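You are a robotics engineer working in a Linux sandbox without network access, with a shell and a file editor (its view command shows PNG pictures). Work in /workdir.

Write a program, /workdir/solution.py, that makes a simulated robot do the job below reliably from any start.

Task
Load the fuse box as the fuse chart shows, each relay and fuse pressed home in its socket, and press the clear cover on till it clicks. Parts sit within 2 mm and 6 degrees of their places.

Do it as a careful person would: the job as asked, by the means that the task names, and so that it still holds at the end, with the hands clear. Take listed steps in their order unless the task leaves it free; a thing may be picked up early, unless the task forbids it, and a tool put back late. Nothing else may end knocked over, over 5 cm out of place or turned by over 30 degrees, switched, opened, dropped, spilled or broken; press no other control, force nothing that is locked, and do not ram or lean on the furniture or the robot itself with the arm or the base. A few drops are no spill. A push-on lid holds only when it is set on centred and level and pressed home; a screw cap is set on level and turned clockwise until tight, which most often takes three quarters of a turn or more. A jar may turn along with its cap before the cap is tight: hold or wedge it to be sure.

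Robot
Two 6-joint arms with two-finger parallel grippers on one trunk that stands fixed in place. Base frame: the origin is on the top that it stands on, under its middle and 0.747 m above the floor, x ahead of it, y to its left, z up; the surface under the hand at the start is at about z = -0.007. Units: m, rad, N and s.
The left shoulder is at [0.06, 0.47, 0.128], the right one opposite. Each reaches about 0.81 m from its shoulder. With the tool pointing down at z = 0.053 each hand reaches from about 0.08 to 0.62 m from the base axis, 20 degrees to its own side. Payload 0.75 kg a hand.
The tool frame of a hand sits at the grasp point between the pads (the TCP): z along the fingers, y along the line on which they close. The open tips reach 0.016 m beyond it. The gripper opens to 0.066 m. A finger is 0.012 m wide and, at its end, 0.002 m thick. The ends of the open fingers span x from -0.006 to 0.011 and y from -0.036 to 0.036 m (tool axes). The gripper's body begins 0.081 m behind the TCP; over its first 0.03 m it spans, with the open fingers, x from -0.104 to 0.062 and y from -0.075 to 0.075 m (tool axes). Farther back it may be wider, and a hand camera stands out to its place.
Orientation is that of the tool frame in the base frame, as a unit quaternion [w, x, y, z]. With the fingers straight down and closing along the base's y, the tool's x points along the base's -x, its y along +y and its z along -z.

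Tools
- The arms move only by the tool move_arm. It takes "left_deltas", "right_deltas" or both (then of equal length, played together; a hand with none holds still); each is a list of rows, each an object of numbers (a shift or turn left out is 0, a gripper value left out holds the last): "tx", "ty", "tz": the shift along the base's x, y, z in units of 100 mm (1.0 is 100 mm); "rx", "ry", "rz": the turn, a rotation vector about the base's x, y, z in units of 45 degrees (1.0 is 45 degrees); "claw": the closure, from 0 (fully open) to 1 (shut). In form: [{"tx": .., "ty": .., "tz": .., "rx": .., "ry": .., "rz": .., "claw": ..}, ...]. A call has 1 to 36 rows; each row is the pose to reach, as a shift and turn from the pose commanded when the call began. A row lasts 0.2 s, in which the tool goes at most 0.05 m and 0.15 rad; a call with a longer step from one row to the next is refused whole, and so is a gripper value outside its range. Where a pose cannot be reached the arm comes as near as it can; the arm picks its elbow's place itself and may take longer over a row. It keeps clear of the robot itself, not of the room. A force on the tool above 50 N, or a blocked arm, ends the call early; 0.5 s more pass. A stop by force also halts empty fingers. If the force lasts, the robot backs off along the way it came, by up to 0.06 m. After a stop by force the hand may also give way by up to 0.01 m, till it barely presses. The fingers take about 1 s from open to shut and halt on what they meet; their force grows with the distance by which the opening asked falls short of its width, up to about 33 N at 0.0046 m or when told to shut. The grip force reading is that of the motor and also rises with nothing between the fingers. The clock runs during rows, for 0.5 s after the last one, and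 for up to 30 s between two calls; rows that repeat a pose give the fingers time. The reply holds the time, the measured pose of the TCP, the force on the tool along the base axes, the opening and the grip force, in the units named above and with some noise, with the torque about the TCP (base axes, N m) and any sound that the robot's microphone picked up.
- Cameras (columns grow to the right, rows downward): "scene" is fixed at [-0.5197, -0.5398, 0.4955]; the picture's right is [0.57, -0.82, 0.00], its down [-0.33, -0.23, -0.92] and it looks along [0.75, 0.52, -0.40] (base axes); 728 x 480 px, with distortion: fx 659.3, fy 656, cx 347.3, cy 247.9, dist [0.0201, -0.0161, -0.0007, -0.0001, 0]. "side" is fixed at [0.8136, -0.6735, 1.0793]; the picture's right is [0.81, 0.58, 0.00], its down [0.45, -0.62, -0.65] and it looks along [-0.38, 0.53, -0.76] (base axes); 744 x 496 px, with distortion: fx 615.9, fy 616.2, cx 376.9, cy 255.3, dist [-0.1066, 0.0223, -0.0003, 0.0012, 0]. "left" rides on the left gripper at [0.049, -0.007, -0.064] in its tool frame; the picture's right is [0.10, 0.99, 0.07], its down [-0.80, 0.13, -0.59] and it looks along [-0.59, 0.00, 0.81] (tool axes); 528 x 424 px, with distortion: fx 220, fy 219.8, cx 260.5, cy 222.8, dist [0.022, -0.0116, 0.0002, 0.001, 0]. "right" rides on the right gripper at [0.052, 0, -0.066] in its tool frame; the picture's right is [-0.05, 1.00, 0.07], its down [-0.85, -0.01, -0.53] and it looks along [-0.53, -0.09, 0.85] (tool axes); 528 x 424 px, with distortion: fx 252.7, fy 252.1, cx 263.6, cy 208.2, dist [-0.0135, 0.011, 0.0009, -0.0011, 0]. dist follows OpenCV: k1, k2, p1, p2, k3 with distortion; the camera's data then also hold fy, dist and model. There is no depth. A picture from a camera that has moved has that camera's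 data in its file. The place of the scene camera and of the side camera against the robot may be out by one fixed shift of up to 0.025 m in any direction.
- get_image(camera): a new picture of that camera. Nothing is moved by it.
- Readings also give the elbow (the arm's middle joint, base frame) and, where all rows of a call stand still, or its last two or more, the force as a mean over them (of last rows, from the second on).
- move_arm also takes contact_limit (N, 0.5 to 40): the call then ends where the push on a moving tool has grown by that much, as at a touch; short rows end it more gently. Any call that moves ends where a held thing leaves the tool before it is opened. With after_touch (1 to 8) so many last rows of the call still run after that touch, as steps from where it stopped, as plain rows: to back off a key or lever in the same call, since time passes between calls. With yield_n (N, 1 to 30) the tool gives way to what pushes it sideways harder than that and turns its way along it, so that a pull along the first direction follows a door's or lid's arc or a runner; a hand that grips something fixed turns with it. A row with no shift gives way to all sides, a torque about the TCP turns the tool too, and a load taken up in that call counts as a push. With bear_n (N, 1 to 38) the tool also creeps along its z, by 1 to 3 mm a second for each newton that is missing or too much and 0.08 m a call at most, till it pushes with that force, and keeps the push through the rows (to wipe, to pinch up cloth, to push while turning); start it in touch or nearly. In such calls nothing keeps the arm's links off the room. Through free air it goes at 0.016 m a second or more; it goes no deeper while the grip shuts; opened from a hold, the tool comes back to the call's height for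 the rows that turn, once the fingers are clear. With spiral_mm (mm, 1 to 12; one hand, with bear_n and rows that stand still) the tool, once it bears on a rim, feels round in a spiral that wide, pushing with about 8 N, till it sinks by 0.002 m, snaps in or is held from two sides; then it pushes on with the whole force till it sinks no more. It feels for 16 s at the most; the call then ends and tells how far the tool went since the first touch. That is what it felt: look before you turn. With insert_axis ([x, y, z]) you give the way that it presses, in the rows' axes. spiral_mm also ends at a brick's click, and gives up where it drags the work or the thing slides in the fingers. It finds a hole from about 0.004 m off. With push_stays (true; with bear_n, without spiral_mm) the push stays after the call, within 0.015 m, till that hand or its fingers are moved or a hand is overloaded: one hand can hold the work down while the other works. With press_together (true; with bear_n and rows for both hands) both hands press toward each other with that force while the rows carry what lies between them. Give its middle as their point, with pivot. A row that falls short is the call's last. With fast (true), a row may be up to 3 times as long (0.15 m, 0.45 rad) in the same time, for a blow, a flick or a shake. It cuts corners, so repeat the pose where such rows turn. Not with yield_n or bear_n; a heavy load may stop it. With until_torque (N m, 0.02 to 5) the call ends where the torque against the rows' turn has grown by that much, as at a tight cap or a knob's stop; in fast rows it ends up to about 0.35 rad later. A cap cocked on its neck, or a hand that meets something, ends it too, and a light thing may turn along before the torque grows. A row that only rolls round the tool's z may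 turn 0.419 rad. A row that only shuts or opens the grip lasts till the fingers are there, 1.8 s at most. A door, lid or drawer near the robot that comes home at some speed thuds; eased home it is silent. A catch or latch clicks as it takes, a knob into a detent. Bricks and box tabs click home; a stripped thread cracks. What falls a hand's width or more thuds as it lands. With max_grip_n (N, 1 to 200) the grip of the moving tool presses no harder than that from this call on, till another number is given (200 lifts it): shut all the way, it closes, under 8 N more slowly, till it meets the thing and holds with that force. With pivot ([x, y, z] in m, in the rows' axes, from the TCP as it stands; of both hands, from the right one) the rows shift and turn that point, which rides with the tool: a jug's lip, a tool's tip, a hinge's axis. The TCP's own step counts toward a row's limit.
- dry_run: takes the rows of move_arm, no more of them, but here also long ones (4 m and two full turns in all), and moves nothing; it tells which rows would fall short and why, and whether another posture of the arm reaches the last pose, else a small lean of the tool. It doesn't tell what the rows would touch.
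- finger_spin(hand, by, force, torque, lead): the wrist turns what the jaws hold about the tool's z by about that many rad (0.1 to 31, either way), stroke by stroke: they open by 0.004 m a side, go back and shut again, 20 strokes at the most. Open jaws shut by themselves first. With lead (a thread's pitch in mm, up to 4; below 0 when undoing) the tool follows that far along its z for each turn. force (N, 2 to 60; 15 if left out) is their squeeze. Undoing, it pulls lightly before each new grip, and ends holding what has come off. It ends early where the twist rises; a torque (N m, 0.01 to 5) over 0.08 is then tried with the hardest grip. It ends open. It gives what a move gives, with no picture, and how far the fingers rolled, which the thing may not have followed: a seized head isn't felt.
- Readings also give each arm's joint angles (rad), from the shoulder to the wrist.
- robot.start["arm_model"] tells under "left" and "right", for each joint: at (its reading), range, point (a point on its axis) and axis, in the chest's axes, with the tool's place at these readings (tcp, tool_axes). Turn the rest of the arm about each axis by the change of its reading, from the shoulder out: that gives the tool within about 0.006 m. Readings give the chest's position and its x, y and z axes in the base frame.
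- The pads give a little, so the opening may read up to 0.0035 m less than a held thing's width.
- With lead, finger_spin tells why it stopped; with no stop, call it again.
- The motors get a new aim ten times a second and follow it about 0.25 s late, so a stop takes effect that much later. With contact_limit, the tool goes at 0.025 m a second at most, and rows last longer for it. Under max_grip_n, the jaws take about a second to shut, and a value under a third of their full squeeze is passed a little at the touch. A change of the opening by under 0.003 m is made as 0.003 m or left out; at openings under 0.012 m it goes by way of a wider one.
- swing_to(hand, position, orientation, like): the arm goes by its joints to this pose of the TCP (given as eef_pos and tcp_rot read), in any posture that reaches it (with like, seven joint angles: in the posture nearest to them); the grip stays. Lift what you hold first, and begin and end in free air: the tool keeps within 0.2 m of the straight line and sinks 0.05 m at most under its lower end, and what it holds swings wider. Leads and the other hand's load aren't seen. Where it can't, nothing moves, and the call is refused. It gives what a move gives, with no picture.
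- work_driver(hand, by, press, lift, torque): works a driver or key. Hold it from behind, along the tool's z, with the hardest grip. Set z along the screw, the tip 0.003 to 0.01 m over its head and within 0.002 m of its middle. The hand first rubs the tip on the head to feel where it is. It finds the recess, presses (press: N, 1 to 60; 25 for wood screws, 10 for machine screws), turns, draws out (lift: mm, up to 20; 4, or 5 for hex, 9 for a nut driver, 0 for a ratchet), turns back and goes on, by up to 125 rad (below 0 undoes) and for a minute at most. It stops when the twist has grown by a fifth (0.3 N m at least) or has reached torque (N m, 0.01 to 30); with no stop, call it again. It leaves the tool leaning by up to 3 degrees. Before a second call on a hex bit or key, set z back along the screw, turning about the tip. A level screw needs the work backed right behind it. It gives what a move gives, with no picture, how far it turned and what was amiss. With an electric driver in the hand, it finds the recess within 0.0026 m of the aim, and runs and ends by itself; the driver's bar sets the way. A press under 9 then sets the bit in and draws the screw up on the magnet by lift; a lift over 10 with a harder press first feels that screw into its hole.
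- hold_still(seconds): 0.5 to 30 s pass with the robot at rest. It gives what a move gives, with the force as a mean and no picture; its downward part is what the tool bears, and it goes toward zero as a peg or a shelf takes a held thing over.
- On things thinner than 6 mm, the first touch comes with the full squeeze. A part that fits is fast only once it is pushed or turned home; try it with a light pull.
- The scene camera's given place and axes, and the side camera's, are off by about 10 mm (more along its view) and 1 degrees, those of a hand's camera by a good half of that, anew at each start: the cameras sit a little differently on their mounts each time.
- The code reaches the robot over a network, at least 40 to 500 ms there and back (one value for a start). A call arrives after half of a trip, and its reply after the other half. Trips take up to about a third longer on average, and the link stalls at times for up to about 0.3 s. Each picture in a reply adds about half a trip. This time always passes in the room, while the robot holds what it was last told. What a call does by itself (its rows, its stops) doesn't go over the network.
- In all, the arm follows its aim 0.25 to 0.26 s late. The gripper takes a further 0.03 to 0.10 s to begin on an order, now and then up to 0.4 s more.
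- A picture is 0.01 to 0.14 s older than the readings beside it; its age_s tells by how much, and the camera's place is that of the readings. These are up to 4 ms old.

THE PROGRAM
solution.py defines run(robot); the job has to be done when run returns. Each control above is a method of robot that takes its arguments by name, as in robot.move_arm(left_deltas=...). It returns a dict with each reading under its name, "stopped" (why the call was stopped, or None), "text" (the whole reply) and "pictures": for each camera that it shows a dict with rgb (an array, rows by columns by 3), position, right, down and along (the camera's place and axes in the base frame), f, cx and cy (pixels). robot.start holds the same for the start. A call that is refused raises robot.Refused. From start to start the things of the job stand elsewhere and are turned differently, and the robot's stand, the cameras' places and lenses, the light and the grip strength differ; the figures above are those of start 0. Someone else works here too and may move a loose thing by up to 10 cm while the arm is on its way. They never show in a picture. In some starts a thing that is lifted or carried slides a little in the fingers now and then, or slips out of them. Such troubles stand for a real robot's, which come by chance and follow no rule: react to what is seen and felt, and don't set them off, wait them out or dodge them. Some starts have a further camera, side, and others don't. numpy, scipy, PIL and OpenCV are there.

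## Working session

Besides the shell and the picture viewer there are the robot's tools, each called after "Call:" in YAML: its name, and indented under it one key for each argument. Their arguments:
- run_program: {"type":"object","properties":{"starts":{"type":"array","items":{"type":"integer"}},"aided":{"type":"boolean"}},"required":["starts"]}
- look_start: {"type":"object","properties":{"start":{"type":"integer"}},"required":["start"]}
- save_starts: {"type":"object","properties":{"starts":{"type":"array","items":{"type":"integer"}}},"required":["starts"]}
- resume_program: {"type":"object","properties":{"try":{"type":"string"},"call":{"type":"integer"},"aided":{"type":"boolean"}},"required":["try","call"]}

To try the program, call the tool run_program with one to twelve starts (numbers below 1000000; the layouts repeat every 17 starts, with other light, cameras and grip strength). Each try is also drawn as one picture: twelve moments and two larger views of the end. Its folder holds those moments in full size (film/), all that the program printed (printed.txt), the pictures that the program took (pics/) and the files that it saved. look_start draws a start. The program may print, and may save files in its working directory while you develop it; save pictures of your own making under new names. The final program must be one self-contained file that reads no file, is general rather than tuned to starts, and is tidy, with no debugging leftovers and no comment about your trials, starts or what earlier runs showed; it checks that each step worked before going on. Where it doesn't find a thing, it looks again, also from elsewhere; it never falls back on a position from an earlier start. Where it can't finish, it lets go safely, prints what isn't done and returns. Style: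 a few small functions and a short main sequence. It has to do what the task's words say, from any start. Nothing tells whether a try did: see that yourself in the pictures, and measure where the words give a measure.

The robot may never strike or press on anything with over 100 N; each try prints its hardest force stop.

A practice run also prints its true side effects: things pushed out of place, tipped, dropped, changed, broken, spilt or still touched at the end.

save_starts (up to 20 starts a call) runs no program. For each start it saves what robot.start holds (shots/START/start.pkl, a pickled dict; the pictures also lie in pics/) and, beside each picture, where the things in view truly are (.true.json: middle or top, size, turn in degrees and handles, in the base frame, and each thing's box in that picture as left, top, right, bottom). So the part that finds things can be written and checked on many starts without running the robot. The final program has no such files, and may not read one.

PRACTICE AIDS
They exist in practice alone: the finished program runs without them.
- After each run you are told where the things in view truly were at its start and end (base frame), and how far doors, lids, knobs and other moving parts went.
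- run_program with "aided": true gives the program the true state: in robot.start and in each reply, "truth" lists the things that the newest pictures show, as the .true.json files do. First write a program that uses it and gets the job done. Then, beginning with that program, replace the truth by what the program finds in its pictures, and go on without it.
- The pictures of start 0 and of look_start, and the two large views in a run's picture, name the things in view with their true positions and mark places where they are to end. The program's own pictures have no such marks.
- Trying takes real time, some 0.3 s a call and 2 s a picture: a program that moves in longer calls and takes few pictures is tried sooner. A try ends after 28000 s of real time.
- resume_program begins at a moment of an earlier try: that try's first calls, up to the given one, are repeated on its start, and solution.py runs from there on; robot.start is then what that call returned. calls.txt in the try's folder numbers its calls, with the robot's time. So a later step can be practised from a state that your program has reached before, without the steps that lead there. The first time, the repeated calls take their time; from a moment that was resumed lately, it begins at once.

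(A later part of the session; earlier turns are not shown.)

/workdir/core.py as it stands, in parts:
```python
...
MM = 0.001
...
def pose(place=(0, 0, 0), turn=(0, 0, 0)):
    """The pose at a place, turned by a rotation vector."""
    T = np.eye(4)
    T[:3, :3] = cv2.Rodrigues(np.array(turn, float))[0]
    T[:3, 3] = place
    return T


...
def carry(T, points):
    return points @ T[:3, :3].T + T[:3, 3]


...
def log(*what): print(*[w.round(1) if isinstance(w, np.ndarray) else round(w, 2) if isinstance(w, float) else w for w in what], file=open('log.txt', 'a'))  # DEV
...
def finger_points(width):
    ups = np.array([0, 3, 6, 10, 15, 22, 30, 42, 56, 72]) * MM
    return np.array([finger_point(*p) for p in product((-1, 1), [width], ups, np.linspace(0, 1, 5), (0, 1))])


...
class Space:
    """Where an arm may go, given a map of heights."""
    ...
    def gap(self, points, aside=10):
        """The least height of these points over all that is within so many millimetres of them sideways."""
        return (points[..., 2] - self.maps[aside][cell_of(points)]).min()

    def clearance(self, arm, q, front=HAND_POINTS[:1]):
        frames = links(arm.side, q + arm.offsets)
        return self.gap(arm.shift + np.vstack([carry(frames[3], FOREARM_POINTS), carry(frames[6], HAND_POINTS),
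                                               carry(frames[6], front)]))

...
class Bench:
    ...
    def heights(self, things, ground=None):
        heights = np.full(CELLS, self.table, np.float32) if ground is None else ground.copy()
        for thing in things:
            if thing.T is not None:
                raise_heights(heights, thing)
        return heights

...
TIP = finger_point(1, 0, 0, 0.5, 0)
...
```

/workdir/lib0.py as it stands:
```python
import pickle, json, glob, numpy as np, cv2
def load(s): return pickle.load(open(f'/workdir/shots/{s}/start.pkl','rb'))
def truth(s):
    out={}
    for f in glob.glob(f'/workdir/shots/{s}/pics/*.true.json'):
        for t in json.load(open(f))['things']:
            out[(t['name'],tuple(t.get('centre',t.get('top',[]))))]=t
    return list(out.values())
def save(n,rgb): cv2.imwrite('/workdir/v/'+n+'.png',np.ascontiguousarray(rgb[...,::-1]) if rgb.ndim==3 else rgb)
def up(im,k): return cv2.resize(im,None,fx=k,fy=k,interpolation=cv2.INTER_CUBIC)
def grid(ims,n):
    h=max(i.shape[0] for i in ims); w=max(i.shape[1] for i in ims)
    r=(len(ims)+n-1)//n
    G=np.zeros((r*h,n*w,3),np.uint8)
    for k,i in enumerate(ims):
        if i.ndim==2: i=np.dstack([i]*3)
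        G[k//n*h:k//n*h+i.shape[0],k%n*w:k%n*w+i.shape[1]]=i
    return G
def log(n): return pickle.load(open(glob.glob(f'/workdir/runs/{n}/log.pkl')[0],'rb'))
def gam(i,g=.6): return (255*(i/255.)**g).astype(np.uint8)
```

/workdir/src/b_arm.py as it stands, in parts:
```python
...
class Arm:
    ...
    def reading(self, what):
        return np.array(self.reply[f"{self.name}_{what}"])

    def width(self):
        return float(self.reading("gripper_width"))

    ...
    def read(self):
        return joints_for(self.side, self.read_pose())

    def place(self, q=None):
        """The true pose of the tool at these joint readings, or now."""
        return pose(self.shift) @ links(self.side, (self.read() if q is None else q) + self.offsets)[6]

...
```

```bash
cd /workdir && cat ex.py ed.py sm.py lg.sh sv.py pic.py; ls runs | tail -30
```

```text
"experiment helpers"
import sys; sys.path.insert(0,'/workdir')
from dev import *
from rec import Rec
import os
def attach(robot,f):
    b=pickle.load(open(f,'rb')); r=Rec(robot); r.n=b.calls; r.G=getattr(b,'G',None)
    for a in b.arms:
        a.robot=r
        if 'left_eef_pos' in robot.start: a.reply=robot.start
    return b,r
def keep(b):
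    r=b.arms[0].robot; b.calls=r.n
    for a in b.arms: a.robot=None
    b.fixed=np.float32(b.fixed); b.ground=np.float32(b.ground)
    pickle.dump(b,open('s%d.pkl'%r.n,'wb'))
    for a in b.arms: a.robot=r
def snap(tag,views,shape,T):
    os.makedirs('snaps',exist_ok=True)
    for k,v in enumerate(views):
        uv=v.pixels(carry(T,shape.corners.reshape(-1,3))); n=int(np.clip(np.ptp(uv,axis=0).max()*1.7,40,420))
        u=(uv.min(0)+uv.max(0))/2
        if n==420: n,u=528,np.array([264,212])
        im=overlay(v,[shape.outline(v,T)[0]],u,(n,n),max(1,320/n))
        n=getattr(v.arm.robot,'n',0); cv2.putText(im,'%d %s'%(n,tag),(2,16),0,.6,(255,255,0),2); cv2.imwrite('snaps/%04d_%s%d.jpg'%(n,tag,k),im[...,::-1])
core.snap=snap

def true_box(r):
    t=[t for t in r.truth or [] if t['name']=='fuse box']
    return pose(t[0]['centre'][:2]+[t[0]['foot_top_z'][0]],Z*np.radians(t[0]['yaw'])) if t else None
def anchor(b):
    r=b.arms[0].robot
    if true_box(r) is not None: b.G=r.G=b.box.T@inv(true_box(r))
def truly(arm,thing,T):
    r=arm.robot
    if getattr(r,'G',None) is None or not r.truth or isinstance(thing,Cover): return ''
    if not isinstance(thing,Part): return '| box %s'%((inv(T)@r.G@true_box(r))[:3,3]*1e3).round().astype(int) if true_box(r) is not None else ''
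    c=Z*(thing.size[2]-thing.blade)/2; t=min(r.truth,key=lambda t:norm(carry(inv(T)@r.G,np.array(t['centre']))-c)); d=carry(inv(T)@r.G,np.array(t['centre']))-c
    return '| true %s tilt %d/%d'%((d*1e3).round().astype(int),t['tilt'],np.degrees(np.arccos(T[2,2]))+.5) if norm(d)<.025 else '| none'
core.truly=truly
def full(robot,resume=None):
    if resume: b,r=attach(robot,resume)
    else:
        r=Rec(robot); b=set_up([Arm(r,h) for h in ('left','right')]); anchor(b); keep(b)
    try:
        for p in b.parts:
            if not p.home:
                try: bring_home(b,p,load_part)
                except Trouble as t: print(t)
                keep(b)
        inspect(b,[p for p in b.parts if p.seated]); keep(b)
        bring_home(b,b.cover,load_cover); inspect(b,[b.cover])
    except Trouble as t: print(t)
    finish(b); keep(b); print('not home:',[p.name for p in (*b.parts,b.cover) if not p.home])
def rep(f,*pairs):
    import glob
    f=glob.glob('/workdir/src/%s_*.py'%f)[0]; s=open(f).read()
    for a,b in zip(pairs[::2],pairs[1::2]):
        if isinstance(a,tuple):
            i=s.index(a[0]); j=s.index(a[1],i+1) if a[1] else len(s); s=s[:i]+b+s[j:]
        else:
            assert s.count(a)==1,(s.count(a),a); s=s.replace(a,b)
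    open(f,'w').write(s)
"sm.py run: one line per thing"
import sys,glob,re
for d in sorted(glob.glob('/workdir/runs/%s*'%sys.argv[1])):
    print('==',d.split('/')[-1]); out=[]; last=None
    try: L=open(d+'/log.txt').read().split('\n')
    except FileNotFoundError: continue
    for l in L:
        m=re.match(r'(\w.*?) ([\d.]+) call (\d+)',l)
        if m:
            nm=''.join(w[:3] for w in m[1].split()[:2])
            if nm!=last: out.append('%s@%s '%(nm,m[3]))
            else: out[-1]+='/'
            last=nm
        elif not out: continue
        elif 'TROUBLE' in l: out[-1]+=' <%s>'%l[10:].replace('the ','')[-34:]
        elif 'STOP' in l: out[-1]+='#'
        elif 'SLID' in l: out[-1]+='~'
        elif l.startswith('  rest'): out[-1]+='r'
        elif l.startswith('  over'): out[-1]+='o'
        elif l.startswith('  again'): out[-1]+='L'
        elif l.startswith('  press'): out[-1]+='P'
        elif l.startswith('  width'): out[-1]+='g'
        elif l.startswith('  push') and 'snap' in l: out[-1]+='!'+l.split()[1]
    print('; '.join(o for o in out if len(sys.argv)>2 or not re.search(r' (gr/)?go!\d+$',o)))
#!/bin/bash
# lg.sh run_start call lines [exclude-regex]
grep -v -E "spare|hone|${4:-xxxx}" /workdir/runs/$1/log.txt | grep -A$3 -m1 "call $2\$" | sed -E 's/ +/ /g; s/\[ /[/g; s/ \]/]/g; s/\. / /g; s/\.\]/]/g' | cut -c1-130
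"sv.py run glob cols [zoom] [slice]: contact sheet of snaps"
import sys,glob,cv2,numpy as np
from lib0 import save,grid,up
fs=sorted(f for g in sys.argv[2].split(',') for f in glob.glob('/workdir/runs/%s/snaps/%s.jpg'%(sys.argv[1],g)))
if len(sys.argv)>5: a,b=map(int,sys.argv[5].split(':')); fs=[f for f in fs if a<=int(f.split('/')[-1][:4])<=b]
k=float(sys.argv[4]) if len(sys.argv)>4 else 1
print(len(fs)); save('p',grid([cv2.resize(cv2.imread(f)[...,::-1],(int(320*k),)*2,interpolation=cv2.INTER_AREA) for f in fs],int(sys.argv[3])))
"pic.py zoom run:call ... : pictures at or after calls"
from dev import *
k=float(sys.argv[1]); ims=[]; want={}
for a in sys.argv[2:]:
    r,c=a.split(':'); want.setdefault(r,[]).extend(map(int,c.split(',')))
for run,cs in want.items():
    f=open('runs/%s/rec.pkl'%run,'rb'); n=-1
    while cs:
        name,kw,r=pickle.load(f); n+=1
        if name=='get_image' and n>=cs[0]:
            cs.pop(0); im=lib0.gam(cv2.imdecode(r['pictures'][kw['camera']]['rgb'],1),.75)
            im=up(cv2.getRectSubPix(im,(int(510/k),int(410/k)),(262,200 if k>1 else 212)),k)
            ims.append(cv2.putText(im,'%s %d'%(run,n),(4,18),0,.6,(255,255,0),2))
save('p',grid(ims,3))
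008_start13
008_start15
008_start2
008_start4
008_start5
008_start6
008_start7
008_start8
008_start9
009_start8
010_start8
011_start8
012_start8
013_start8
014_start8
015_start11
015_start2
015_start8
016_start11
016_start2
016_start8
017_start10
017_start3
018_start3
019_start0
019_start10
019_start12
019_start14
019_start16
019_start7
```

```bash
cd /workdir && cat dev.py rec.py t.py tp.py; python sm.py 019 all | cut -c1-2500; df -h /workdir /tmp | tail -2; nproc; ls /tmp/*.pkl
```

```text
"offline helpers"
import sys; sys.path.insert(0,'/workdir')
from core import *
import core, lib0, pickle, time
from lib0 import save, up, grid, truth
np.set_printoptions(precision=4,suppress=True,linewidth=170)
class Fake:
    def __init__(s,start): s.start=start
def arms_of(start):
    r=Fake(start); return {h:Arm(r,h) for h in ('left','right')}
from rec import records
def replay(run):
    "arms, views, truth of a recorded run"
    V=[]; tr={}
    for name,kw,r in records(run):
        if name=='start': A=arms_of(r); st=r
        if not isinstance(r,dict): continue
        if name=='get_image':
            if kw['camera'] in A: V.append(View(A[kw['camera']],r['pictures'][kw['camera']]))
        elif 'left_eef_pos' in r:
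            for a in A.values(): a.reply=r
    return A,V
NAMES=[k+' '+c for k,c,_ in SOCKETS]
def true_parts(st,B):
    tr=truth(st%17); b=[t for t in tr if t['name']=='fuse box'][0]
    G=B@inv(pose(b['centre'][:2]+[b['foot_top_z'][0]],Z*np.radians(b['yaw'])))
    return [(t['name'].split()[0],carry(G,np.array(t['centre'])),t['yaw'],t['tilt']) for t in tr if t is not b]
PAL=np.array([(0,0,0),(255,0,255),(70,120,90),(20,70,50),(40,40,40),(170,180,210),(255,245,220),(255,0,0),(255,130,0),(255,255,0),(0,255,0),(0,80,255)],np.uint8)
def crop(v,shape,T,n=100,k=3,lab=False):
    u=v.pixels(carry(T,shape.centre*.5)); src=PAL[labels_of(v)] if lab else lib0.gam(v.rgb,.8)
    im=up(cv2.getRectSubPix(src,(n,n),tuple(np.clip(u,0,np.array(v.size)-1))),k)
    for p in v.pixels(shape.outline(v,T)[0]): cv2.circle(im,tuple(np.int32(((p-u+n/2)*k-.5).round())),1 if k>3.5 else 0,(255,0,255),-1)
    return im
def mosaic(V,P,cos=.6):
    I=[]
    for v in V:
        c=sample(v.rgb,v.pixels(P))*v.arm.gain; c[(labels_at(v,P)==0)|(unit(v.T[:3,3]-P)[...,2]<cos)]=np.nan; I.append(c)
    I=np.sort(np.array(I),0); n=np.isfinite(I).sum(0)
    return np.clip(np.nan_to_num(np.take_along_axis(I,(n//2)[None],0)[0]),0,255).astype(np.uint8)
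def plane(T,hx,hy,z,res):
    x,y=np.meshgrid(np.arange(-hx,hx,res),np.arange(hy,-hy,-res)); return carry(T,np.dstack([x,y,0*x+z]))
def ticks(im,step):
    im=im.copy(); h,w=im.shape[:2]
    for x in np.arange(w/2%step,w,step):
        for y in np.arange(h/2%step,h,step): im[int(y),int(x)]=(255,0,0)
    cv2.circle(im,(w//2,h//2),3,(255,0,0)); return im
def told_of(run,upto=10**9):
    "commanded joint angles at the end of a recorded run"
    for n,(name,kw,r) in enumerate(records(run)):
        if n>upto: break
        if name=='start': A=arms_of(r); T={h:links(a.side,a.told)[6] for h,a in A.items()}
        if name=='move_arm':
            for h in A:
                if h+'_deltas' in kw:
                    d=kw[h+'_deltas'][-1]; T[h]=nudged(T[h],np.r_[[d[k]/10 for k in('tx','ty','tz')],[d[k]*np.pi/4 for k in ('rx','ry','rz')]])
    return {h:joints_for(A[h].side,T[h]) for h in A}
def views_of(run,b):
    "views of a recorded run with the calibrated arms of a bench"
    A={a.name:a for a in b.arms}; V=[]
    for n,(name,kw,r) in enumerate(records(run)):
        if not isinstance(r,dict): continue
        if name=='get_image' and kw['camera'] in A: V.append(View(A[kw['camera']],r['pictures'][kw['camera']])); V[-1].n=n
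        elif 'left_eef_pos' in r:
            for a in A.values(): a.reply=r
    return V
def overlay(v,pts,u,n=(160,120),k=5,g=.7):
    n=np.array(n); im=up(cv2.getRectSubPix(lib0.gam(v.rgb,g),tuple(n.tolist()),tuple(np.clip(u,0,np.array(v.size)-1).tolist())),k)
    for P,c in zip(pts,((255,0,255),(255,255,0),(0,255,255))):
        for p in v.pixels(P): cv2.circle(im,tuple(np.int32(np.clip((p-u+n/2)*k-.5,-1e4,1e4).round()).tolist()),1,c,-1)
    return im
import pickle, time, numpy as np, cv2
class Rec:
    "records every call and reply"
    def __init__(s,robot): s._r=robot; s.start=robot.start; s.Refused=robot.Refused; s.f=open('rec.pkl','wb'); s.n=0; s._w('start',{},robot.start); s.last=robot.start; s.time=robot.start.get('time'); s.truth=robot.start.get('truth'); s.G=None
    def _w(s,name,kw,r):
        if isinstance(r,dict): r={**r,'pictures':{c:{**p,'rgb':cv2.imencode('.png',p['rgb'])[1]} for c,p in r.get('pictures',{}).items()}}
        pickle.dump((name,kw,r),s.f); s.f.flush()
    def __getattr__(s,name):
        def f(**kw):
            s.n+=1
            try: r=getattr(s._r,name)(**kw)
            except s.Refused as e: s._w(name,kw,str(e)); raise
            s._w(name,kw,r); s.last=r; s.time=r.get('time',s.time); s.truth=r.get('truth',s.truth); return r
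        return f
def records(run):
    import glob
    f=open((glob.glob(f'/workdir/runs/{run}/rec.pkl') or sorted(glob.glob(f'/workdir/runs/{run}*/rec.pkl')))[0],'rb')
    while True:
        try: name,kw,r=pickle.load(f)
        except Exception: return
        if isinstance(r,dict):
            for p in r['pictures'].values(): p['rgb']=cv2.imdecode(p['rgb'],1)
        yield name,kw,r
from dev import *
def check(st,b,V,ims,bad):
    B=b.box.T; t=time.time(); b.take_stock(V); P=true_parts(st,B); out=[]
    H=b.space().maps[0]
    for p in b.parts:
        if p.T is None: out.append('MISSING '+p.name); continue
        c=carry(p.T,Z*(p.size[2]-p.blade)/2); k,ct,yaw,tilt=min(P,key=lambda t:norm(t[1]-c))
        e=np.degrees(np.arccos(slant(np.radians(yaw-90),np.radians(tilt))@p.T[:3,2]))
        if norm(ct-c)>.007 or e>12 or k!=p.kind:
            out.append('%s %.0fmm %.0fdeg'%(p.name,norm(ct-c)*1e3,e)); bad.append(cv2.putText(crop((best_views(V,c) or V)[0],p,p.T,50,4),'%d %s'%(st,p.name),(2,14),0,.5,(255,255,255)))
    print(st,round(time.time()-t,1),out)
    m=mosaic(V,np.dstack([GRID,np.full(CELLS,B[2,3]+.01)])); lv=np.digitize(H-B[2,3],[.003,.015,.035,.06,.1,.2]).astype(np.uint8); m[cv2.dilate(lv,np.ones((2,2)))>lv]=(255,0,255); ims.append(up(m[480:50:-1,650:50:-1],1.05))
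if __name__=='__main__':
    ims=[];bad=[]
    for st in map(int,sys.argv[1:]):
        A,V,B,s=pickle.load(open('/tmp/s%d.pkl'%st,'rb'))
        for v in V: v.arm.load=None; v.labels=None
        b=Bench(list(A.values()),B,s); check(st,b,V,ims,bad); pickle.dump(b,open('/tmp/b%d.pkl'%st,'wb'))
    save('a'+sys.argv[1],grid(ims,3)); save('b'+sys.argv[1],grid(bad,9))
"planner test on saved benches"
from dev import *
class Kin:
    class Refused(Exception): pass
    def dry_run(s,**k): return {'text':''}
def setq(a,q,w=None):
    T=links(a.side,q)[6]; a.reply=dict(a.reply); a.told=q
    a.reply[a.name+'_eef_pos']=T[:3,3]; a.reply[a.name+'_tcp_rot']=np.roll(Rotation.from_matrix(T[:3,:3]).as_quat(),1)
    if w is not None: a.reply[a.name+'_gripper_width']=w
def parked(b):
    for a in b.arms: a.robot=Kin(); a.load=None; setq(a,a.solve(pose((0.27,0.47*a.side,0.2))@DOWN),OPEN)
core.log=lambda *a: None
for st in map(int,sys.argv[1:]):
    b=pickle.load(open('/tmp/b%d.pkl'%st,'rb')); t0=time.time(); res=[]
    for p in b.parts:
        s=''
        if p.T is None: s='none'
        else:
          try:
            for k in range(4):
                parked(b); arm,g,op=choose_grip(b,p); T=p.T@g.T
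                s+=arm.name[0]+('B' if g.T[2,0]>0 else 'A')+'%d'%g.axis+'(%.1f,%.1f)'%(g.cost,snugness(b.space(p),T,g.width)[0])
                arm.held=inv(g.T); arm.load=p; p.T=None; setq(arm,arm.solve(raised(T,.05)),g.width)
                turn=seat_for(b,b.space(),arm,p,arm.held)
                if turn is not None: s+='!'; break
                T=choose_rest(b,arm); P=T@arm.held; s+='>'
                P=nudged(P,np.r_[0,0,0,np.cross(P[:3,1]*np.sign(P[2,1]),Z)]); P=nudged(P,np.r_[0,0,0,np.cross(P[:3,1]*np.sign(P[2,1]),Z)]); P[2,3]=b.table+p.size[1]/2; p.T=P
          except Trouble as e: s+=str(e)
        p.seated=True; p.T=b.box.T@p.socket; res.append(s)
    print(st,round(time.time()-t0),' '.join(res))
== 019_start0
blapow@82 gr/go!32; gremic@129 gr/go!32; blapow@174 go!22; gremic@198 gr/g~oooooo <ro relay did not go into its place>/rg~o~o!40; blapow@335 go!22; oralar@364 go!22; yellar@393 gr/go!32; blular@437 go!22; grelar@461 go!22; redlar@487 gr/go!32; redsma@533 gr/go!32; gresma@585 gr/ <green small fuse has moved>/ <mall fuse is not where it was seen>// <green small fuse has moved>/g~r/gooo!32; blusma@730 gr/gr/gr/gooo!22; tansma@833 gr/gr/gr/gr/gr/gr/gr/gr/gr/gr/gr/gr; yelsma@1100 gr/goo//!40; redsma@1191 gr/goooooo <all fuse did not go into its place>/rgr/gr/g~oo!22; cov@1366 go!10
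== 019_start10
blapow@82 gr/g~o!22; gremic@128 g~o!32; blapow@158 g~o!32; gremic@186 g~o!32; blapow@215 gr/go!32; oralar@263 gr/gr/goooooo <rge fuse did not go into its place>/rgr/gr/gr/goooooo <rge fuse did not go into its place>/rgr/gr/goooooo <rge fuse did not go into its place>/rgr/gr; yellar@653 gr/g~ooo~ooo <rge fuse did not go into its place>/rgoooooo <rge fuse did not go into its place>/rgoooooo <rge fuse did not go into its place>/rgoooooo <rge fuse did not go into its place>/rgoooooo <rge fuse did not go into its place>/rgoooooo <rge fuse did not go into its place>/rgoooooo <rge fuse did not go into its place>/rgoooooo <rge fuse did not go into its place>/rgoooooo <rge fuse did not go into its place>/rgoooooo <rge fuse did not go into its place>/rgoooooo <rge fuse did not go into its place>; blular@1446 rgr/goo/!22; grelar@1526 g < fuse did not sit right in fingers>/ <arge fuse is not where it was seen>//goooooo <rge fuse did not go into its place>/rgo!32; redlar@1686 goooooo <rge fuse did not go into its place>/rgoooooo <rge fuse did not go into its place>/rgoooooo <rge fuse did not go into its place>/rgoooooo <rge fuse did not go into its place>/rgr/gr/g~oooooo <rge fuse did not go into its place>/rgr/gr/goooooo <rge fuse did not go into its place>/rgr/g~oooooo <rge fuse did not go into its place>; redsma@2293 rg~oo!40; gresma@2332  <green small fuse has moved>/ <green small fuse has moved>/ <green small fuse has moved>/ <green small fuse has moved>/ <green small fuse has moved>/ <green small fuse has moved>/ <green small fuse has moved>/ <green small fuse has moved>/ <green small fuse has moved>/ <green small fuse has moved>/ <green small fuse has moved>/ <green small fuse has moved>; blusma@2438 gr/gr/gr/gr/# <commanded pose is now measured one>/g~r/ <no free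 way for right arm>/gr/gr/gr/gr/gr; tansma@2665 g~~oooooo <all fuse did not go into its place>/rg~o~ooo~o// < fuse was taken for tan small fuse>/g < fuse did not sit right in fingers>/g < fuse did not sit right in fingers>/ <mall fuse is not where it was seen>//// < fuse was taken for tan small fuse>/g < fuse did not sit right in fingers>; yelsma@3055 gr/go!32; redsma@3104 gr/g~~oooooo <all fuse did not go into its place>/rgr/gr/gr/gr/gr/gr/g~r/gr/g~r/gr; cov@3410 g~o!40
== 019_start12
blapow@83 g~o!22; gremic@108 go!32; blapow@134 go!22; gremic@160 gr/g~o///// <cro relay is not where it was seen>/////; blapow@579 go!22; oralar@609 go!22; yellar@633 go!22; blular@659 go!22; grelar@686 g~o# <commanded pose is now measured one>/r <arge fuse is not where it was seen>//////////; redlar@1130 go!22; redsma@1157 gr/goo <box is not where it was>/rgoo <box is not where it was>/rgr/go~ <box is not where it was>/rgoooooo <all fuse did not go into its place>/rgoooo <box is not where it was>/rgr/gr/go~o <box is not where it was>/rgr/go <box is not where it was>; gresma@1603 rg < fuse did not sit right in fingers>/g < fuse did not sit right in fingers>/g < fuse did not sit right in fingers>/g < fuse did not sit right in fingers>/g < fuse did not sit right in fingers>/gr/ <green small fuse has moved>/ <green small fuse has moved>/ <green small fuse has moved>/ <green small fuse has moved>/ <green small fuse has moved>/goooo <box is not where it was>; blusma@1820 rg~ooooo <box is not where it was>/rgr/g~oooooo <all fuse did not go into its place>/rg~o <box is not where it was>/rgoo////gr/gr/gr/gr; tansma@2278  <se cannot be gripped where it lies>/ <se cannot be gripped where it lies>/ <se cannot be gripped where it lies>/ <se cannot be gripped where it lies>/ <se cannot be gripped where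 it lies>/ <se cannot be gripped where it lies>/ <se cannot be gripped where it lies>/ <se cannot be gripped where it lies>/ <se cannot be gripped where it lies>/ <se cannot be gripped where it lies>/ <se cannot be gripped where it lies>/ <se cannot be gripped where it lies>; yelsma@2278 g~oo//g~o!22; redsma@2389 gr/go!10; cov@2449 g~ <no free way for right arm>/rg <no free way for right arm>/r# <commanded pose is now measured one>/g <no free way for right arm>/rg~ <no free way for right arm>/rg~ <no free way for right arm>/rg <no free way for right arm>/rg <no free way for right arm>/rg <no free way for right arm>/rg~ <no free way for right arm>/r <cover is not where it was seen>/
== 019_start14
blapow@82 gr/go!32; gremic@132 go!32; blapow@155 go!32; gremic@182 gr/go!32; blapow@236 gr/go!32; oralar@296 gr/go/!22; yellar@363 gr/g~oooooo <rge fuse did not go into its place>/rgoooooo <rge fuse did not go into its place>/rgoooooo <rge fuse did not go into its place>/rgoooooo <rge fuse did not go into its place>/rgo/!22; blular@720 gr/go!22; grelar@769 # <commanded pose is now measured one>/gr/g <box is not where it was>/rg <box is not where it was>/rg <box is not where it was>/rg~ <box is not where it was>/rg <box is not where it was>/rg <box is not where it was>/rg <box is not where it was>/rg <box is not where it was>/rg <box is not where it was>/rg <box is not where it was>; redlar@1009 rgr/g <box is not where it was>/rg <box is not where it was>/rg <box is not where it was>/rg <box is not where it was>/rg <box is not where it was>/rg <box is not where it was>/rg <box is not where it was>/rg <box is not where it was>/rg <box is not where it was>/rg <box is not where it was>/rg < fuse did not sit right in fingers>; redsma@1258 g~ <box is not where it was>/rg <box is not where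 it was>/rg~ <box is not where it was>/rg <box is not where it was>/rg <box is not where it was>/rg <box is not where it was>/rg <box is not where it was>/rg~ <box is not where it was>/rg <box is not where it was>/rg~ <box is not where it was>/rg~ <box is not where it was>/rg <box is not where it was>; gresma@1536 rgr/ <green small fuse has moved>/ <green small fuse has moved>/gr/g <box is not where it was>/rg <box is not where it was>/rg <box is not where it was>/rg <box is not where it was>/rg~ <box is not where it was>/r <green small fuse has moved>/g <box is not where it was>/rg <box is not where it was>; blusma@1757 rgr/g <box is not where it was>/rg <box is not where it was>/rg~ <box is not where it was>/rg~ <box is not where it was>/rg~~ <box is not where it was>/rg <box is not where it was>/rg~ <box is not where it was>/ < place to set blue small fuse down>/ < place to set blue small fuse down>/ < place to set blue small fuse down>/ < place to set blue small fuse down>; tansma@1939  < place to set blue small fuse down>/ < place to set blue small fuse down>/ < place to set blue small fuse down>/ < place to set blue small fuse down>/ < place to set blue small fuse down>/ < place to set blue small fuse down>/ < place to set blue small fuse down>/ < place to set blue small fuse down>/ < place to set blue small fuse down>/ < place to set blue small fuse down>/ < place to set 
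== 019_start16
blapow@82 goo!32; gremic@118 gr/go!22; blapow@161 go!32; gremic@198 gr/go!22; blapow@244 gr/go!22; oralar@294 gr/go!22; yellar@347 gr/go!22; blular@389 go!22; grelar@415 /go!32; redlar@484 go!32; redsma@509 g~r/g~~o/!32; gresma@577  <mall fuse is not where it was seen>// <green small fuse has moved>/ <right arm does not reach there>/ <right arm does not reach there>/ <green small fuse has moved>/gr/go!32; blusma@704 g~o!32; tansma@733 g~o!32; yelsma@759 gr/g~~o/// <mall fuse is not where it was seen>//g~o!22; redsma@963 gr/go~o!32; cov@1026 g <no free way for right arm>/rg <no free way for right arm>/rg <no free way for right arm>/rg <no free way for right arm>/rg <no free way for right arm>/rg <no free way for right arm>/rg <no free way for right arm>/rg <no free way for right arm>/rg <no free way for right arm>/rg~ <no free way for right arm>/rg <no free way for right arm>/rg~ <no free way for right arm>r
== 019_start7
blapow@82 gr/g <no free way for left arm>/rg <no free way for left arm>/rg <no free way for left arm>/rg <no free way for left arm>/rg <no free way for left arm>/rg <no free way for left arm>/rg <no free way for left arm>/rg <no free way for left arm>/rg <no free way for left arm>/rg <no free way for left arm>/rg <no free way for left arm>; gremic@531 rgr/go!32; blapow@578 g~o!32; gremic@610 g~~ooo!32; blapow@660 gr/go!32; oralar@705 gr/g~oooooo <rge fuse did not go into its place>/rgoooooo <rge fuse did not go into its place>/rgoooooo <rge fuse did not go into its place>/rgoooooo <rge fuse did not go into its place>/rgoooooo <rge fuse did not go into its place>/rgoo~oooo <rge fuse did not go into its place>/rg~oooooo <rge fuse did not go into its place>/rgoooooo <rge fuse did not go into its place>/rg~oooooo <rge fuse did not go into its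 place>/rgoooooo <rge fuse did not go into its place>/rg~oooooo; yellar@1525 / <arge fuse is not where it was seen>//g < fuse did not sit right in fingers>/ <arge fuse is not where it was seen>//g < fuse did not sit right in fingers>/g < fuse did not sit right in fingers>/g < fuse did not sit right in fingers>/ <arge fuse is not where it was seen>//g < fuse did not sit right in fingers>; blular@1794 g~~o!40; grelar@1825  <green large fuse has moved>/ <green large fuse has moved>/ <green large fuse has moved>/go/!22; redlar@1898 gr/go!32; redsma@1952 go!22; gresma@1984 goooooo <all fuse did not go into its place>/rgooooo//////////; blusma@2547 g < fuse did not sit right in fingers>/gr/g~oo~o/; tansma@2660 gr/go; yelsma@2719  <mall fuse is not where it was seen>//g~o; redsma@2827 g < fuse did not sit right in fingers>/g < fuse did not sit right in fingers>/g < fuse did not sit right in fingers>/g < fuse did not sit right in fingers>/ <mall fuse is not where it was seen>//g~r/g~~o//# <commanded pose is now measured one>/g < fuse did not sit right in fingers>/# <commanded pose is now measured one>; cov@3110 g~o!32
/dev/vda        252G  5.8G   76G   8% /
/dev/vda        252G  5.8G   76G   8% /
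2
/tmp/b1.pkl
/tmp/b11.pkl
/tmp/b12.pkl
/tmp/b15.pkl
/tmp/b2.pkl
/tmp/b5.pkl
/tmp/b6.pkl
/tmp/b7.pkl
/tmp/b8.pkl
/tmp/b9.pkl
/tmp/c7.pkl
/tmp/c8.pkl
/tmp/s1.pkl
/tmp/s11.pkl
/tmp/s12.pkl
/tmp/s15.pkl
/tmp/s2.pkl
/tmp/s5.pkl
/tmp/s6.pkl
/tmp/s7.pkl
/tmp/s8.pkl
/tmp/s9.pkl
```

```bash
cd /workdir && cat > rim.py <<'EOF'
"rim.py run: true place of the held part against its socket at each 'rim' picture"
from dev import *
import glob,re
run=sys.argv[1]; rims={int(f.split('/')[-1][:4]) for f in glob.glob('runs/%s/snaps/*rim0.jpg'%run)}
b=pickle.load(open(sorted(glob.glob('runs/%s/s*.pkl'%run))[0],'rb'))
calls=[(int(m[3]),m[1]) for m in (re.match(r'(\w.*?) ([\d.]+) call (\d+)',l) for l in open('runs/%s/log.txt'%run)) if m]
f=open('runs/%s/rec.pkl'%run,'rb'); n=-1; out={}
while True:
    try: name,kw,r=pickle.load(f); n+=1
    except Exception: break
    if isinstance(r,dict) and 'left_eef_pos' in r:
        for a in b.arms: a.reply=r
    if n in rims and 'truth' in r:
        nm=[c for k,c in calls if k<=n][-1]; arm=[a for a in b.arms if a.name==kw['camera']][0]
        bx=[t for t in r['truth'] if t['name']=='fuse box']
        if not bx or nm=='cover': continue
        B=pose(bx[0]['centre'][:2]+[bx[0]['foot_top_z'][0]],Z*np.radians(bx[0]['yaw']))
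        tip=carry(arm.place(),TIP); p=min([p for p in b.parts if p.name==nm],key=lambda p:norm((B@p.socket)[:3,3]-tip))
        t=min([t for t in r['truth'] if t['name'].startswith(p.kind)],key=lambda t:norm(np.array(t['centre'])-tip))
        c=carry(inv(B@p.socket),np.array(t['centre']))-Z*(p.size[2]+p.blade)/2
        if norm(c)>.02: continue
        tz=(inv(B)@arm.place())[:3,2]
        out.setdefault((nm,arm.name,'over relays' if tz[1]<0 else 'front'),[]).append(np.r_[c*1e3,t['tilt'],(t['yaw']-bx[0]['yaw']+90)%180-90])
for k,v in out.items(): print(k,len(v),np.mean(v,0).round(1),np.std(v,0).round(1))
print(b.scale)
if len(sys.argv)>2:
    for k,v in out.items():
        if sys.argv[2] in k[0]: print(np.array(v).round(1)[:18])
EOF
for s in 10 7 14 0; do python rim.py 019_start$s; done; python rim.py 019_start10 'yellow large' | tail -18
```

```text
('orange large fuse', 'left', 'over relays') 18 [ 1.5 -2.1  1.6  0.9  0.5] [1.2 1.  0.5 0.6 0.5]
('yellow large fuse', 'left', 'over relays') 65 [ 1.2 -1.7  1.6  0.7  0.7] [1.  1.1 0.7 0.6 0.6]
('blue large fuse', 'right', 'front') 1 [ 1.6  2.3  0.   1.  -1. ] [0. 0. 0. 0. 0.]
('green large fuse', 'left', 'over relays') 6 [ 1.7 -1.9  1.2  0.5  0. ] [1.  1.  0.4 0.5 0. ]
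('red large fuse', 'left', 'over relays') 41 [ 1.3 -0.7  1.6  1.2  0.1] [1.  0.9 0.7 0.5 0.8]
('red small fuse', 'right', 'front') 1 [-0.7  0.6 -0.   1.  -1. ] [0. 0. 0. 0. 0.]
('tan small fuse', 'left', 'over relays') 10 [1.9 0.3 7.4 4.1 0.7] [0.7 1.  0.7 0.5 0.5]
0.9901819014846145
('grey micro relay', 'left', 'front') 2 [ 1.5  0.6 -1.6  2.  -1. ] [0. 0. 0. 0. 0.]
('orange large fuse', 'left', 'over relays') 65 [ 0.1  0.3  1.4  1.2 -0.2] [1.1 1.2 1.2 0.8 0.6]
('green small fuse', 'left', 'over relays') 10 [-1.9  0.2  1.4  1.5 -0.5] [1.  1.8 1.3 1.  0.7]
('blue small fuse', 'left', 'front') 2 [0.8 1.1 9.1 1.  0. ] [0.6 2.5 0.5 0.  0. ]
0.9774474565858601
('yellow large fuse', 'left', 'over relays') 24 [0.2 0.1 1.8 1.  0. ] [1.1 0.9 0.5 0.7 0.5]
1.0686724163285484
('grey micro relay', 'right', 'front') 7 [-0.8 -3.  -0.4  1.6  1.6] [1.3 0.8 0.  0.5 0.5]
('green small fuse', 'left', 'front') 2 [ 0.3  0.2 -0.9  2.5  0. ] [0.2 0.5 0.  1.5 0. ]
('blue small fuse', 'left', 'front') 2 [ 1.7 -0.2 -1.9  2.   0. ] [0.2 0.5 0.  2.  0. ]
('yellow small fuse', 'right', 'front') 1 [-1.3  0.5 -0.9  0.   0. ] [0. 0. 0. 0. 0.]
('red small fuse', 'left', 'front') 7 [ 1.3  0.7 -1.1  4.4  0.4] [0.6 0.7 0.3 2.9 0.7]
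0.9250634407673152
[[ 1.2 -1.2  3.   2.   1. ]
 [ 0.2 -1.4  3.   2.   1. ]
 [ 1.8  1.   3.   2.   0. ]
 [ 0.6 -3.3  2.   1.   0. ]
 [ 2.3 -2.   2.   2.   1. ]
 [-0.6 -2.5  2.   1.   1. ]
 [ 2.1 -1.   2.   0.   1. ]
 [ 1.3 -2.2  2.   0.   1. ]
 [ 0.8  0.8  3.   0.   1. ]
 [ 2.5 -2.9  2.   0.   1. ]
 [ 2.3 -2.   1.   1.   1. ]
 [-1.  -0.6  2.   0.   1. ]
 [ 1.3 -2.2  1.   0.   1. ]
 [ 1.3 -2.2  1.   1.   1. ]
 [ 1.3 -2.2  1.   1.   1. ]
 [ 0.4 -2.3  0.   1.   2. ]
 [ 2.3 -2.   1.   1.   1. ]
 [-0.8 -1.6  1.   0.   1. ]]
```

```bash
cd /workdir && cat > rim2.py <<'EOF'
from dev import *
import glob,re
run=sys.argv[1]; rims=sorted(int(f.split('/')[-1][:4]) for f in glob.glob('runs/%s/snaps/*rim0.jpg'%run))
lo,hi=map(int,sys.argv[2:4]); rims=[r for r in rims if lo<=r<=hi]
ck=max(int(f.split('/s')[-1][:-4]) for f in glob.glob('runs/%s/s[0-9]*.pkl'%run) if int(f.split('/s')[-1][:-4])<=lo)
b=pickle.load(open('runs/%s/s%d.pkl'%(run,ck),'rb'))
f=open('runs/%s/rec.pkl'%run,'rb'); n=-1; R={}
while n<=hi:
    name,kw,r=pickle.load(f); n+=1; R[n]=r
    if n in rims:
        arm=[a for a in b.arms if a.name==kw['camera']][0]; W=[]
        for k in (n-4,n-2):
            while 'time' not in R[k] or 'left_eef_pos' not in R[k]: k-=1
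            arm.reply=R[k]; W.append(np.r_[arm.reading('contact_force'),arm.reading('wrist_torque')])
        T=arm.place(); d=W[1]-W[0]; F=d[:3]; M=d[3:]; r0=np.cross(F,M)/(F@F)
        sp=Space(b.heights([t for t in (b.box,b.cover,*b.parts) if t.seated or not isinstance(t,Part)],b.fixed))
        print(n,'lean %.0f'%np.degrees(np.arccos(-T[2,2])),'F',F.round(0),'lever(box)',(b.box.T[:3,:3].T@r0*1e3).round(0),'finger gap %.1f %.1f'%(sp.gap(carry(T,finger_points(arm.width())),0)*1e3,sp.gap(carry(T,finger_points(arm.width())),4)*1e3),'hand %.1f'%(sp.clearance(arm,arm.read())*1e3))
EOF
python rim2.py 019_start10 653 800; python rim2.py 019_start14 363 450;  python rim2.py 019_start7 705 800; python rim2.py 019_start10 2665 2760; python pic.py 1 019_start10:720 019_start14:430 019_start10:2700
```

```text
698 lean 51 F [ 0.  1. 12.] lever(box) [-5. 22. -1.] finger gap 11.9 6.0 hand 39.8
708 lean 51 F [-10.   6.  18.] lever(box) [12. 19.  3.] finger gap 11.4 5.4 hand 39.9
718 lean 51 F [-1.  4. 19.] lever(box) [-26.   9.  -5.] finger gap 11.8 5.9 hand 39.6
725 lean 50 F [ 2. -2. 14.] lever(box) [-17.  16.   4.] finger gap 10.8 10.8 hand 40.3
732 lean 50 F [-4.  4. 12.] lever(box) [10. 24. -1.] finger gap 11.1 5.1 hand 39.7
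742 lean 50 F [-6.  3. 14.] lever(box) [-11.  17.  -7.] finger gap 11.1 11.1 hand 40.8
770 lean 49 F [ 7. -7.  4.] lever(box) [-8. -2. 14.] finger gap 11.6 5.4 hand 43.1
778 lean 49 F [ 9. -9.  7.] lever(box) [-10.  12.  28.] finger gap 11.1 5.0 hand 42.2
788 lean 49 F [ 4. -6. 11.] lever(box) [-16.   2.   9.] finger gap 12.0 5.8 hand 43.6
798 lean 50 F [ 1. -1. 11.] lever(box) [-23.  10.   3.] finger gap 11.0 11.0 hand 41.6
402 lean 49 F [-12.  18.  19.] lever(box) [5. 7. 8.] finger gap 11.9 11.9 hand 56.4
412 lean 50 F [-12.  20.  18.] lever(box) [12. 16. 21.] finger gap 11.5 11.5 hand 56.0
422 lean 49 F [ 19. -23.   8.] lever(box) [-2.  6. -6.] finger gap 12.5 6.3 hand 57.3
429 lean 50 F [-3.  7. 18.] lever(box) [12. 14.  6.] finger gap 11.3 11.3 hand 55.8
437 lean 50 F [-1.  4. 14.] lever(box) [16. 12.  5.] finger gap 11.8 11.8 hand 56.3
443 lean 49 F [-14.  19.   8.] lever(box) [-2.  5.  2.] finger gap 11.7 8.7 hand 56.6
744 lean 57 F [-14.  14.  19.] lever(box) [11.  5. 12.] finger gap 9.8 9.8 hand 36.0
754 lean 57 F [-5.  7. 21.] lever(box) [25. 13. 12.] finger gap 10.3 5.5 hand 37.0
764 lean 57 F [ 4. -2. 23.] lever(box) [18. 10. -3.] finger gap 10.2 5.4 hand 36.7
774 lean 57 F [-7.  8. 12.] lever(box) [27.  8. 24.] finger gap 15.9 9.9 hand 36.9
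783 lean 57 F [-2.  4. 19.] lever(box) [37.  7.  9.] finger gap 9.7 5.0 hand 35.3
793 lean 58 F [ 5. -4. 19.] lever(box) [26.  5. -7.] finger gap 18.6 9.7 hand 33.8
2692 lean 46 F [ 4. -6. 16.] lever(box) [13. 18.  2.] finger gap 5.4 5.3 hand 28.7
2699 lean 46 F [  9. -12.  10.] lever(box) [2. 5. 3.] finger gap 12.1 5.3 hand 28.8
2709 lean 46 F [-10.   7.  14.] lever(box) [ 9. 14.  2.] finger gap 5.5 5.4 hand 29.1
2719 lean 46 F [-1. -2. 10.] lever(box) [-9. 16.  3.] finger gap 11.5 4.7 hand 28.0
2729 lean 46 F [ 1. -2. 10.] lever(box) [-5. 19.  3.] finger gap 11.8 5.0 hand 29.0
2739 lean 46 F [ 7. -5. 10.] lever(box) [ 7.  8. -2.] finger gap 5.8 5.8 hand 29.4
```

View /workdir/v/p.png

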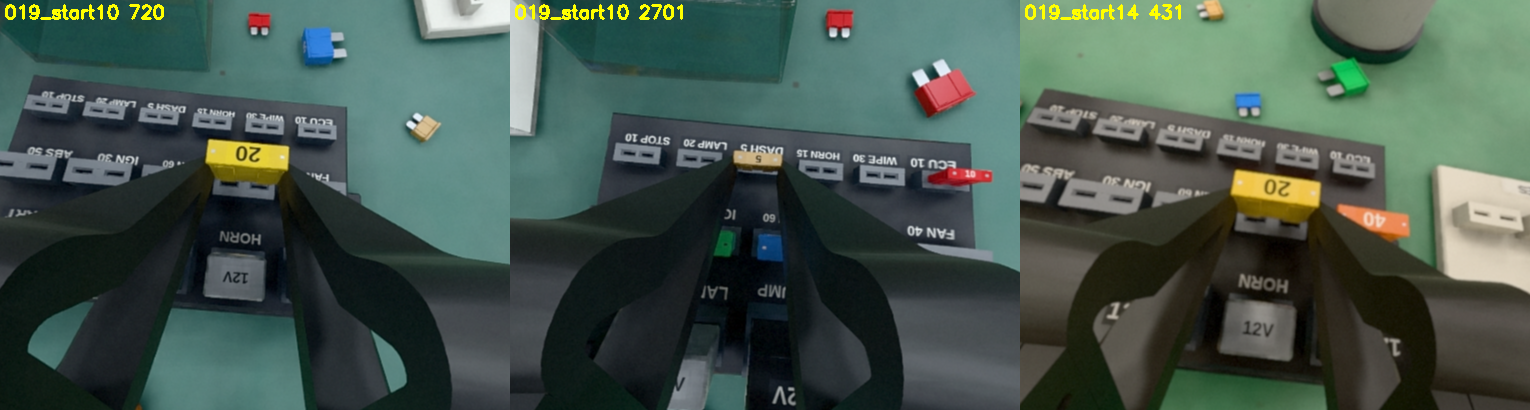

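```bash
cd /workdir && cat > rim3.py <<'EOF'
from dev import *
import glob,re
run=sys.argv[1]; rims={int(f.split('/')[-1][:4]) for f in glob.glob('runs/%s/snaps/*rim0.jpg'%run)}
b=pickle.load(open('runs/%s/s82.pkl'%run,'rb'))
calls=[(int(m[3]),m[1]) for m in (re.match(r'(\w.*?) ([\d.]+) call (\d+)',l) for l in open('runs/%s/log.txt'%run)) if m]
f=open('runs/%s/rec.pkl'%run,'rb'); n=-1; out={}; hist=[]
while True:
    try: name,kw,r=pickle.load(f); n+=1
    except Exception: break
    if isinstance(r,dict) and 'left_eef_pos' in r: hist=hist[-3:]+[r]
    if n in rims and 'truth' in r:
        nm=[c for k,c in calls if k<=n][-1]; arm=[a for a in b.arms if a.name==kw['camera']][0]; arm.reply=hist[-2]
        bx=[t for t in r['truth'] if t['name']=='fuse box']
        if not bx or nm=='cover': continue
        B=b.G@pose(bx[0]['centre'][:2]+[bx[0]['foot_top_z'][0]],Z*np.radians(bx[0]['yaw']))
        if (inv(B)@arm.place())[1,2]>0 or 'relay' in nm: continue
        x=carry(inv(B)@arm.place(),TIP)[0]
        e=(np.array([0,43.9-10.45,43.5+26.8]) if 'large' in nm else np.array([0,-4.45,43.5+21.5]))*MM*b.scale+X*x
        p=carry(inv(arm.place())@B,e)*1e3
        out.setdefault(nm,[]).append([p[0],15.3-p[2],arm.width()*1e3,x*1e3/b.scale])
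for k,v in out.items():
    v=np.array(v); print(k,len(v),'x,up,width,boxx',np.median(v,0).round(1),v.std(0).round(1),'model x',round(-1.5-.18*np.median(v[:,1]),1), 'slope',np.polyfit(v[:,1],v[:,0],1).round(2))
EOF
for s in 10 7 14; do python rim3.py 019_start$s; done; ls v | head -50; cat fing0.py | head -30
```

```text
orange large fuse 18 x,up,width,boxx [-12.1  31.8  27.6 -76.6] [0.4 0.9 0.  1.1] model x -7.2 slope [-0.42  1.26]
yellow large fuse 65 x,up,width,boxx [-14.   30.4  27.6 -37.6] [0.4 1.  0.  1. ] model x -7.0 slope [-0.4  -1.98]
blue large fuse 1 x,up,width,boxx [-14.1  30.6  27.6 -38.6] [0. 0. 0. 0.] model x -7.0 slope [-0.23 -7.05]
green large fuse 6 x,up,width,boxx [-14.6  31.2  27.6  40.8] [0.4 0.9 0.  0.9] model x -7.1 slope [-0.42 -1.64]
red large fuse 41 x,up,width,boxx [-12.5  31.4  27.6  79.7] [0.4 0.8 0.  1.1] model x -7.2 slope [-0.38 -0.69]
red small fuse 7 x,up,width,boxx [-9.3 30.8 17.7 81.6] [ 5.1 12.3  3.5  1. ] model x -7.1 slope [-0.41  3.27]
tan small fuse 10 x,up,width,boxx [-12.8  28.2  17.7  18.1] [0.6 1.2 0.  0.6] model x -6.6 slope [-0.41 -1.15]
orange large fuse 65 x,up,width,boxx [-10.5  28.5  27.1 -77.7] [0.6 1.4 0.  1.1] model x -6.6 slope [-0.35 -0.59]
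green small fuse 10 x,up,width,boxx [ -6.7  32.5  17.5 -49.7] [0.7 2.2 0.1 0.8] model x -7.4 slope [  0.19 -12.92]
yellow large fuse 24 x,up,width,boxx [-15.4  31.4  29.8 -39. ] [0.3 0.9 0.  1. ] model x -7.2 slope [-0.32 -5.34]
a.png
a1.png
a8.png
b.png
b1.png
b8.png
g0.png
g1.png
g2.png
h0.png
h1.png
h2.png
p.png
from cal0 import *
L=log('004_start7')
D={'left':[0.48,-1.01,.52,1,1.49,-9.27],'right':[.54,.22,-1.62,2.1,3.49,-4.01]}
M={h:np.mean([inv(read_pose(l['r'],h))@cam_pose(l['pic']) for l in L if l['h']==h and l['tag']=='fing'],0)@step(np.r_[np.radians(D[h][:3]),np.array(D[h][3:])/1e3]) for h in SG}
if __name__=='__main__':
  ims=[]
  for h in SG:
    l=[l for l in L if l['tag']=='fing' and l['h']==h][0]; p=dict(l['pic']); p['rgb']=gam(p['rgb'],.45)
    for sg in (-1,1):
        O=pose(np.array([[1,0,0],[0,0,-1],[0,1,0.]]),[0,sg*.033,0])
        im=rect(p,inv(M[h])@O,-.03,.03,-.05,.025,0,.000125)
        for x in range(0,480,40):
            for y in range(0,600,40): cv2.circle(im,(x,y),1 if (x,y)!=(240,200) else 4,(255,255,0),-1)
        ims.append(im[:,40:440])
  F=[l for l in L if l['tag']=='fing']
  save('a',np.vstack([grid(ims,4),np.hstack([gam(up(F[i]['pic']['rgb'][140:340,70:470],2),.45) for i in (1,9)])]))
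  save('b',np.hstack([gam(up(l['pic']['rgb'][::-1,::-1][30:330,140:400],2),.5) for l in L if l['tag']=='grip']))/workdir/rim3.py:22: RankWarning: Polyfit may be poorly conditioned
  v=np.array(v); print(k,len(v),'x,up,width,boxx',np.median(v,0).round(1),v.std(0).round(1),'model x',round(-1.5-.18*np.median(v[:,1]),1), 'slope',np.polyfit(v[:,1],v[:,0],1).round(2))
```

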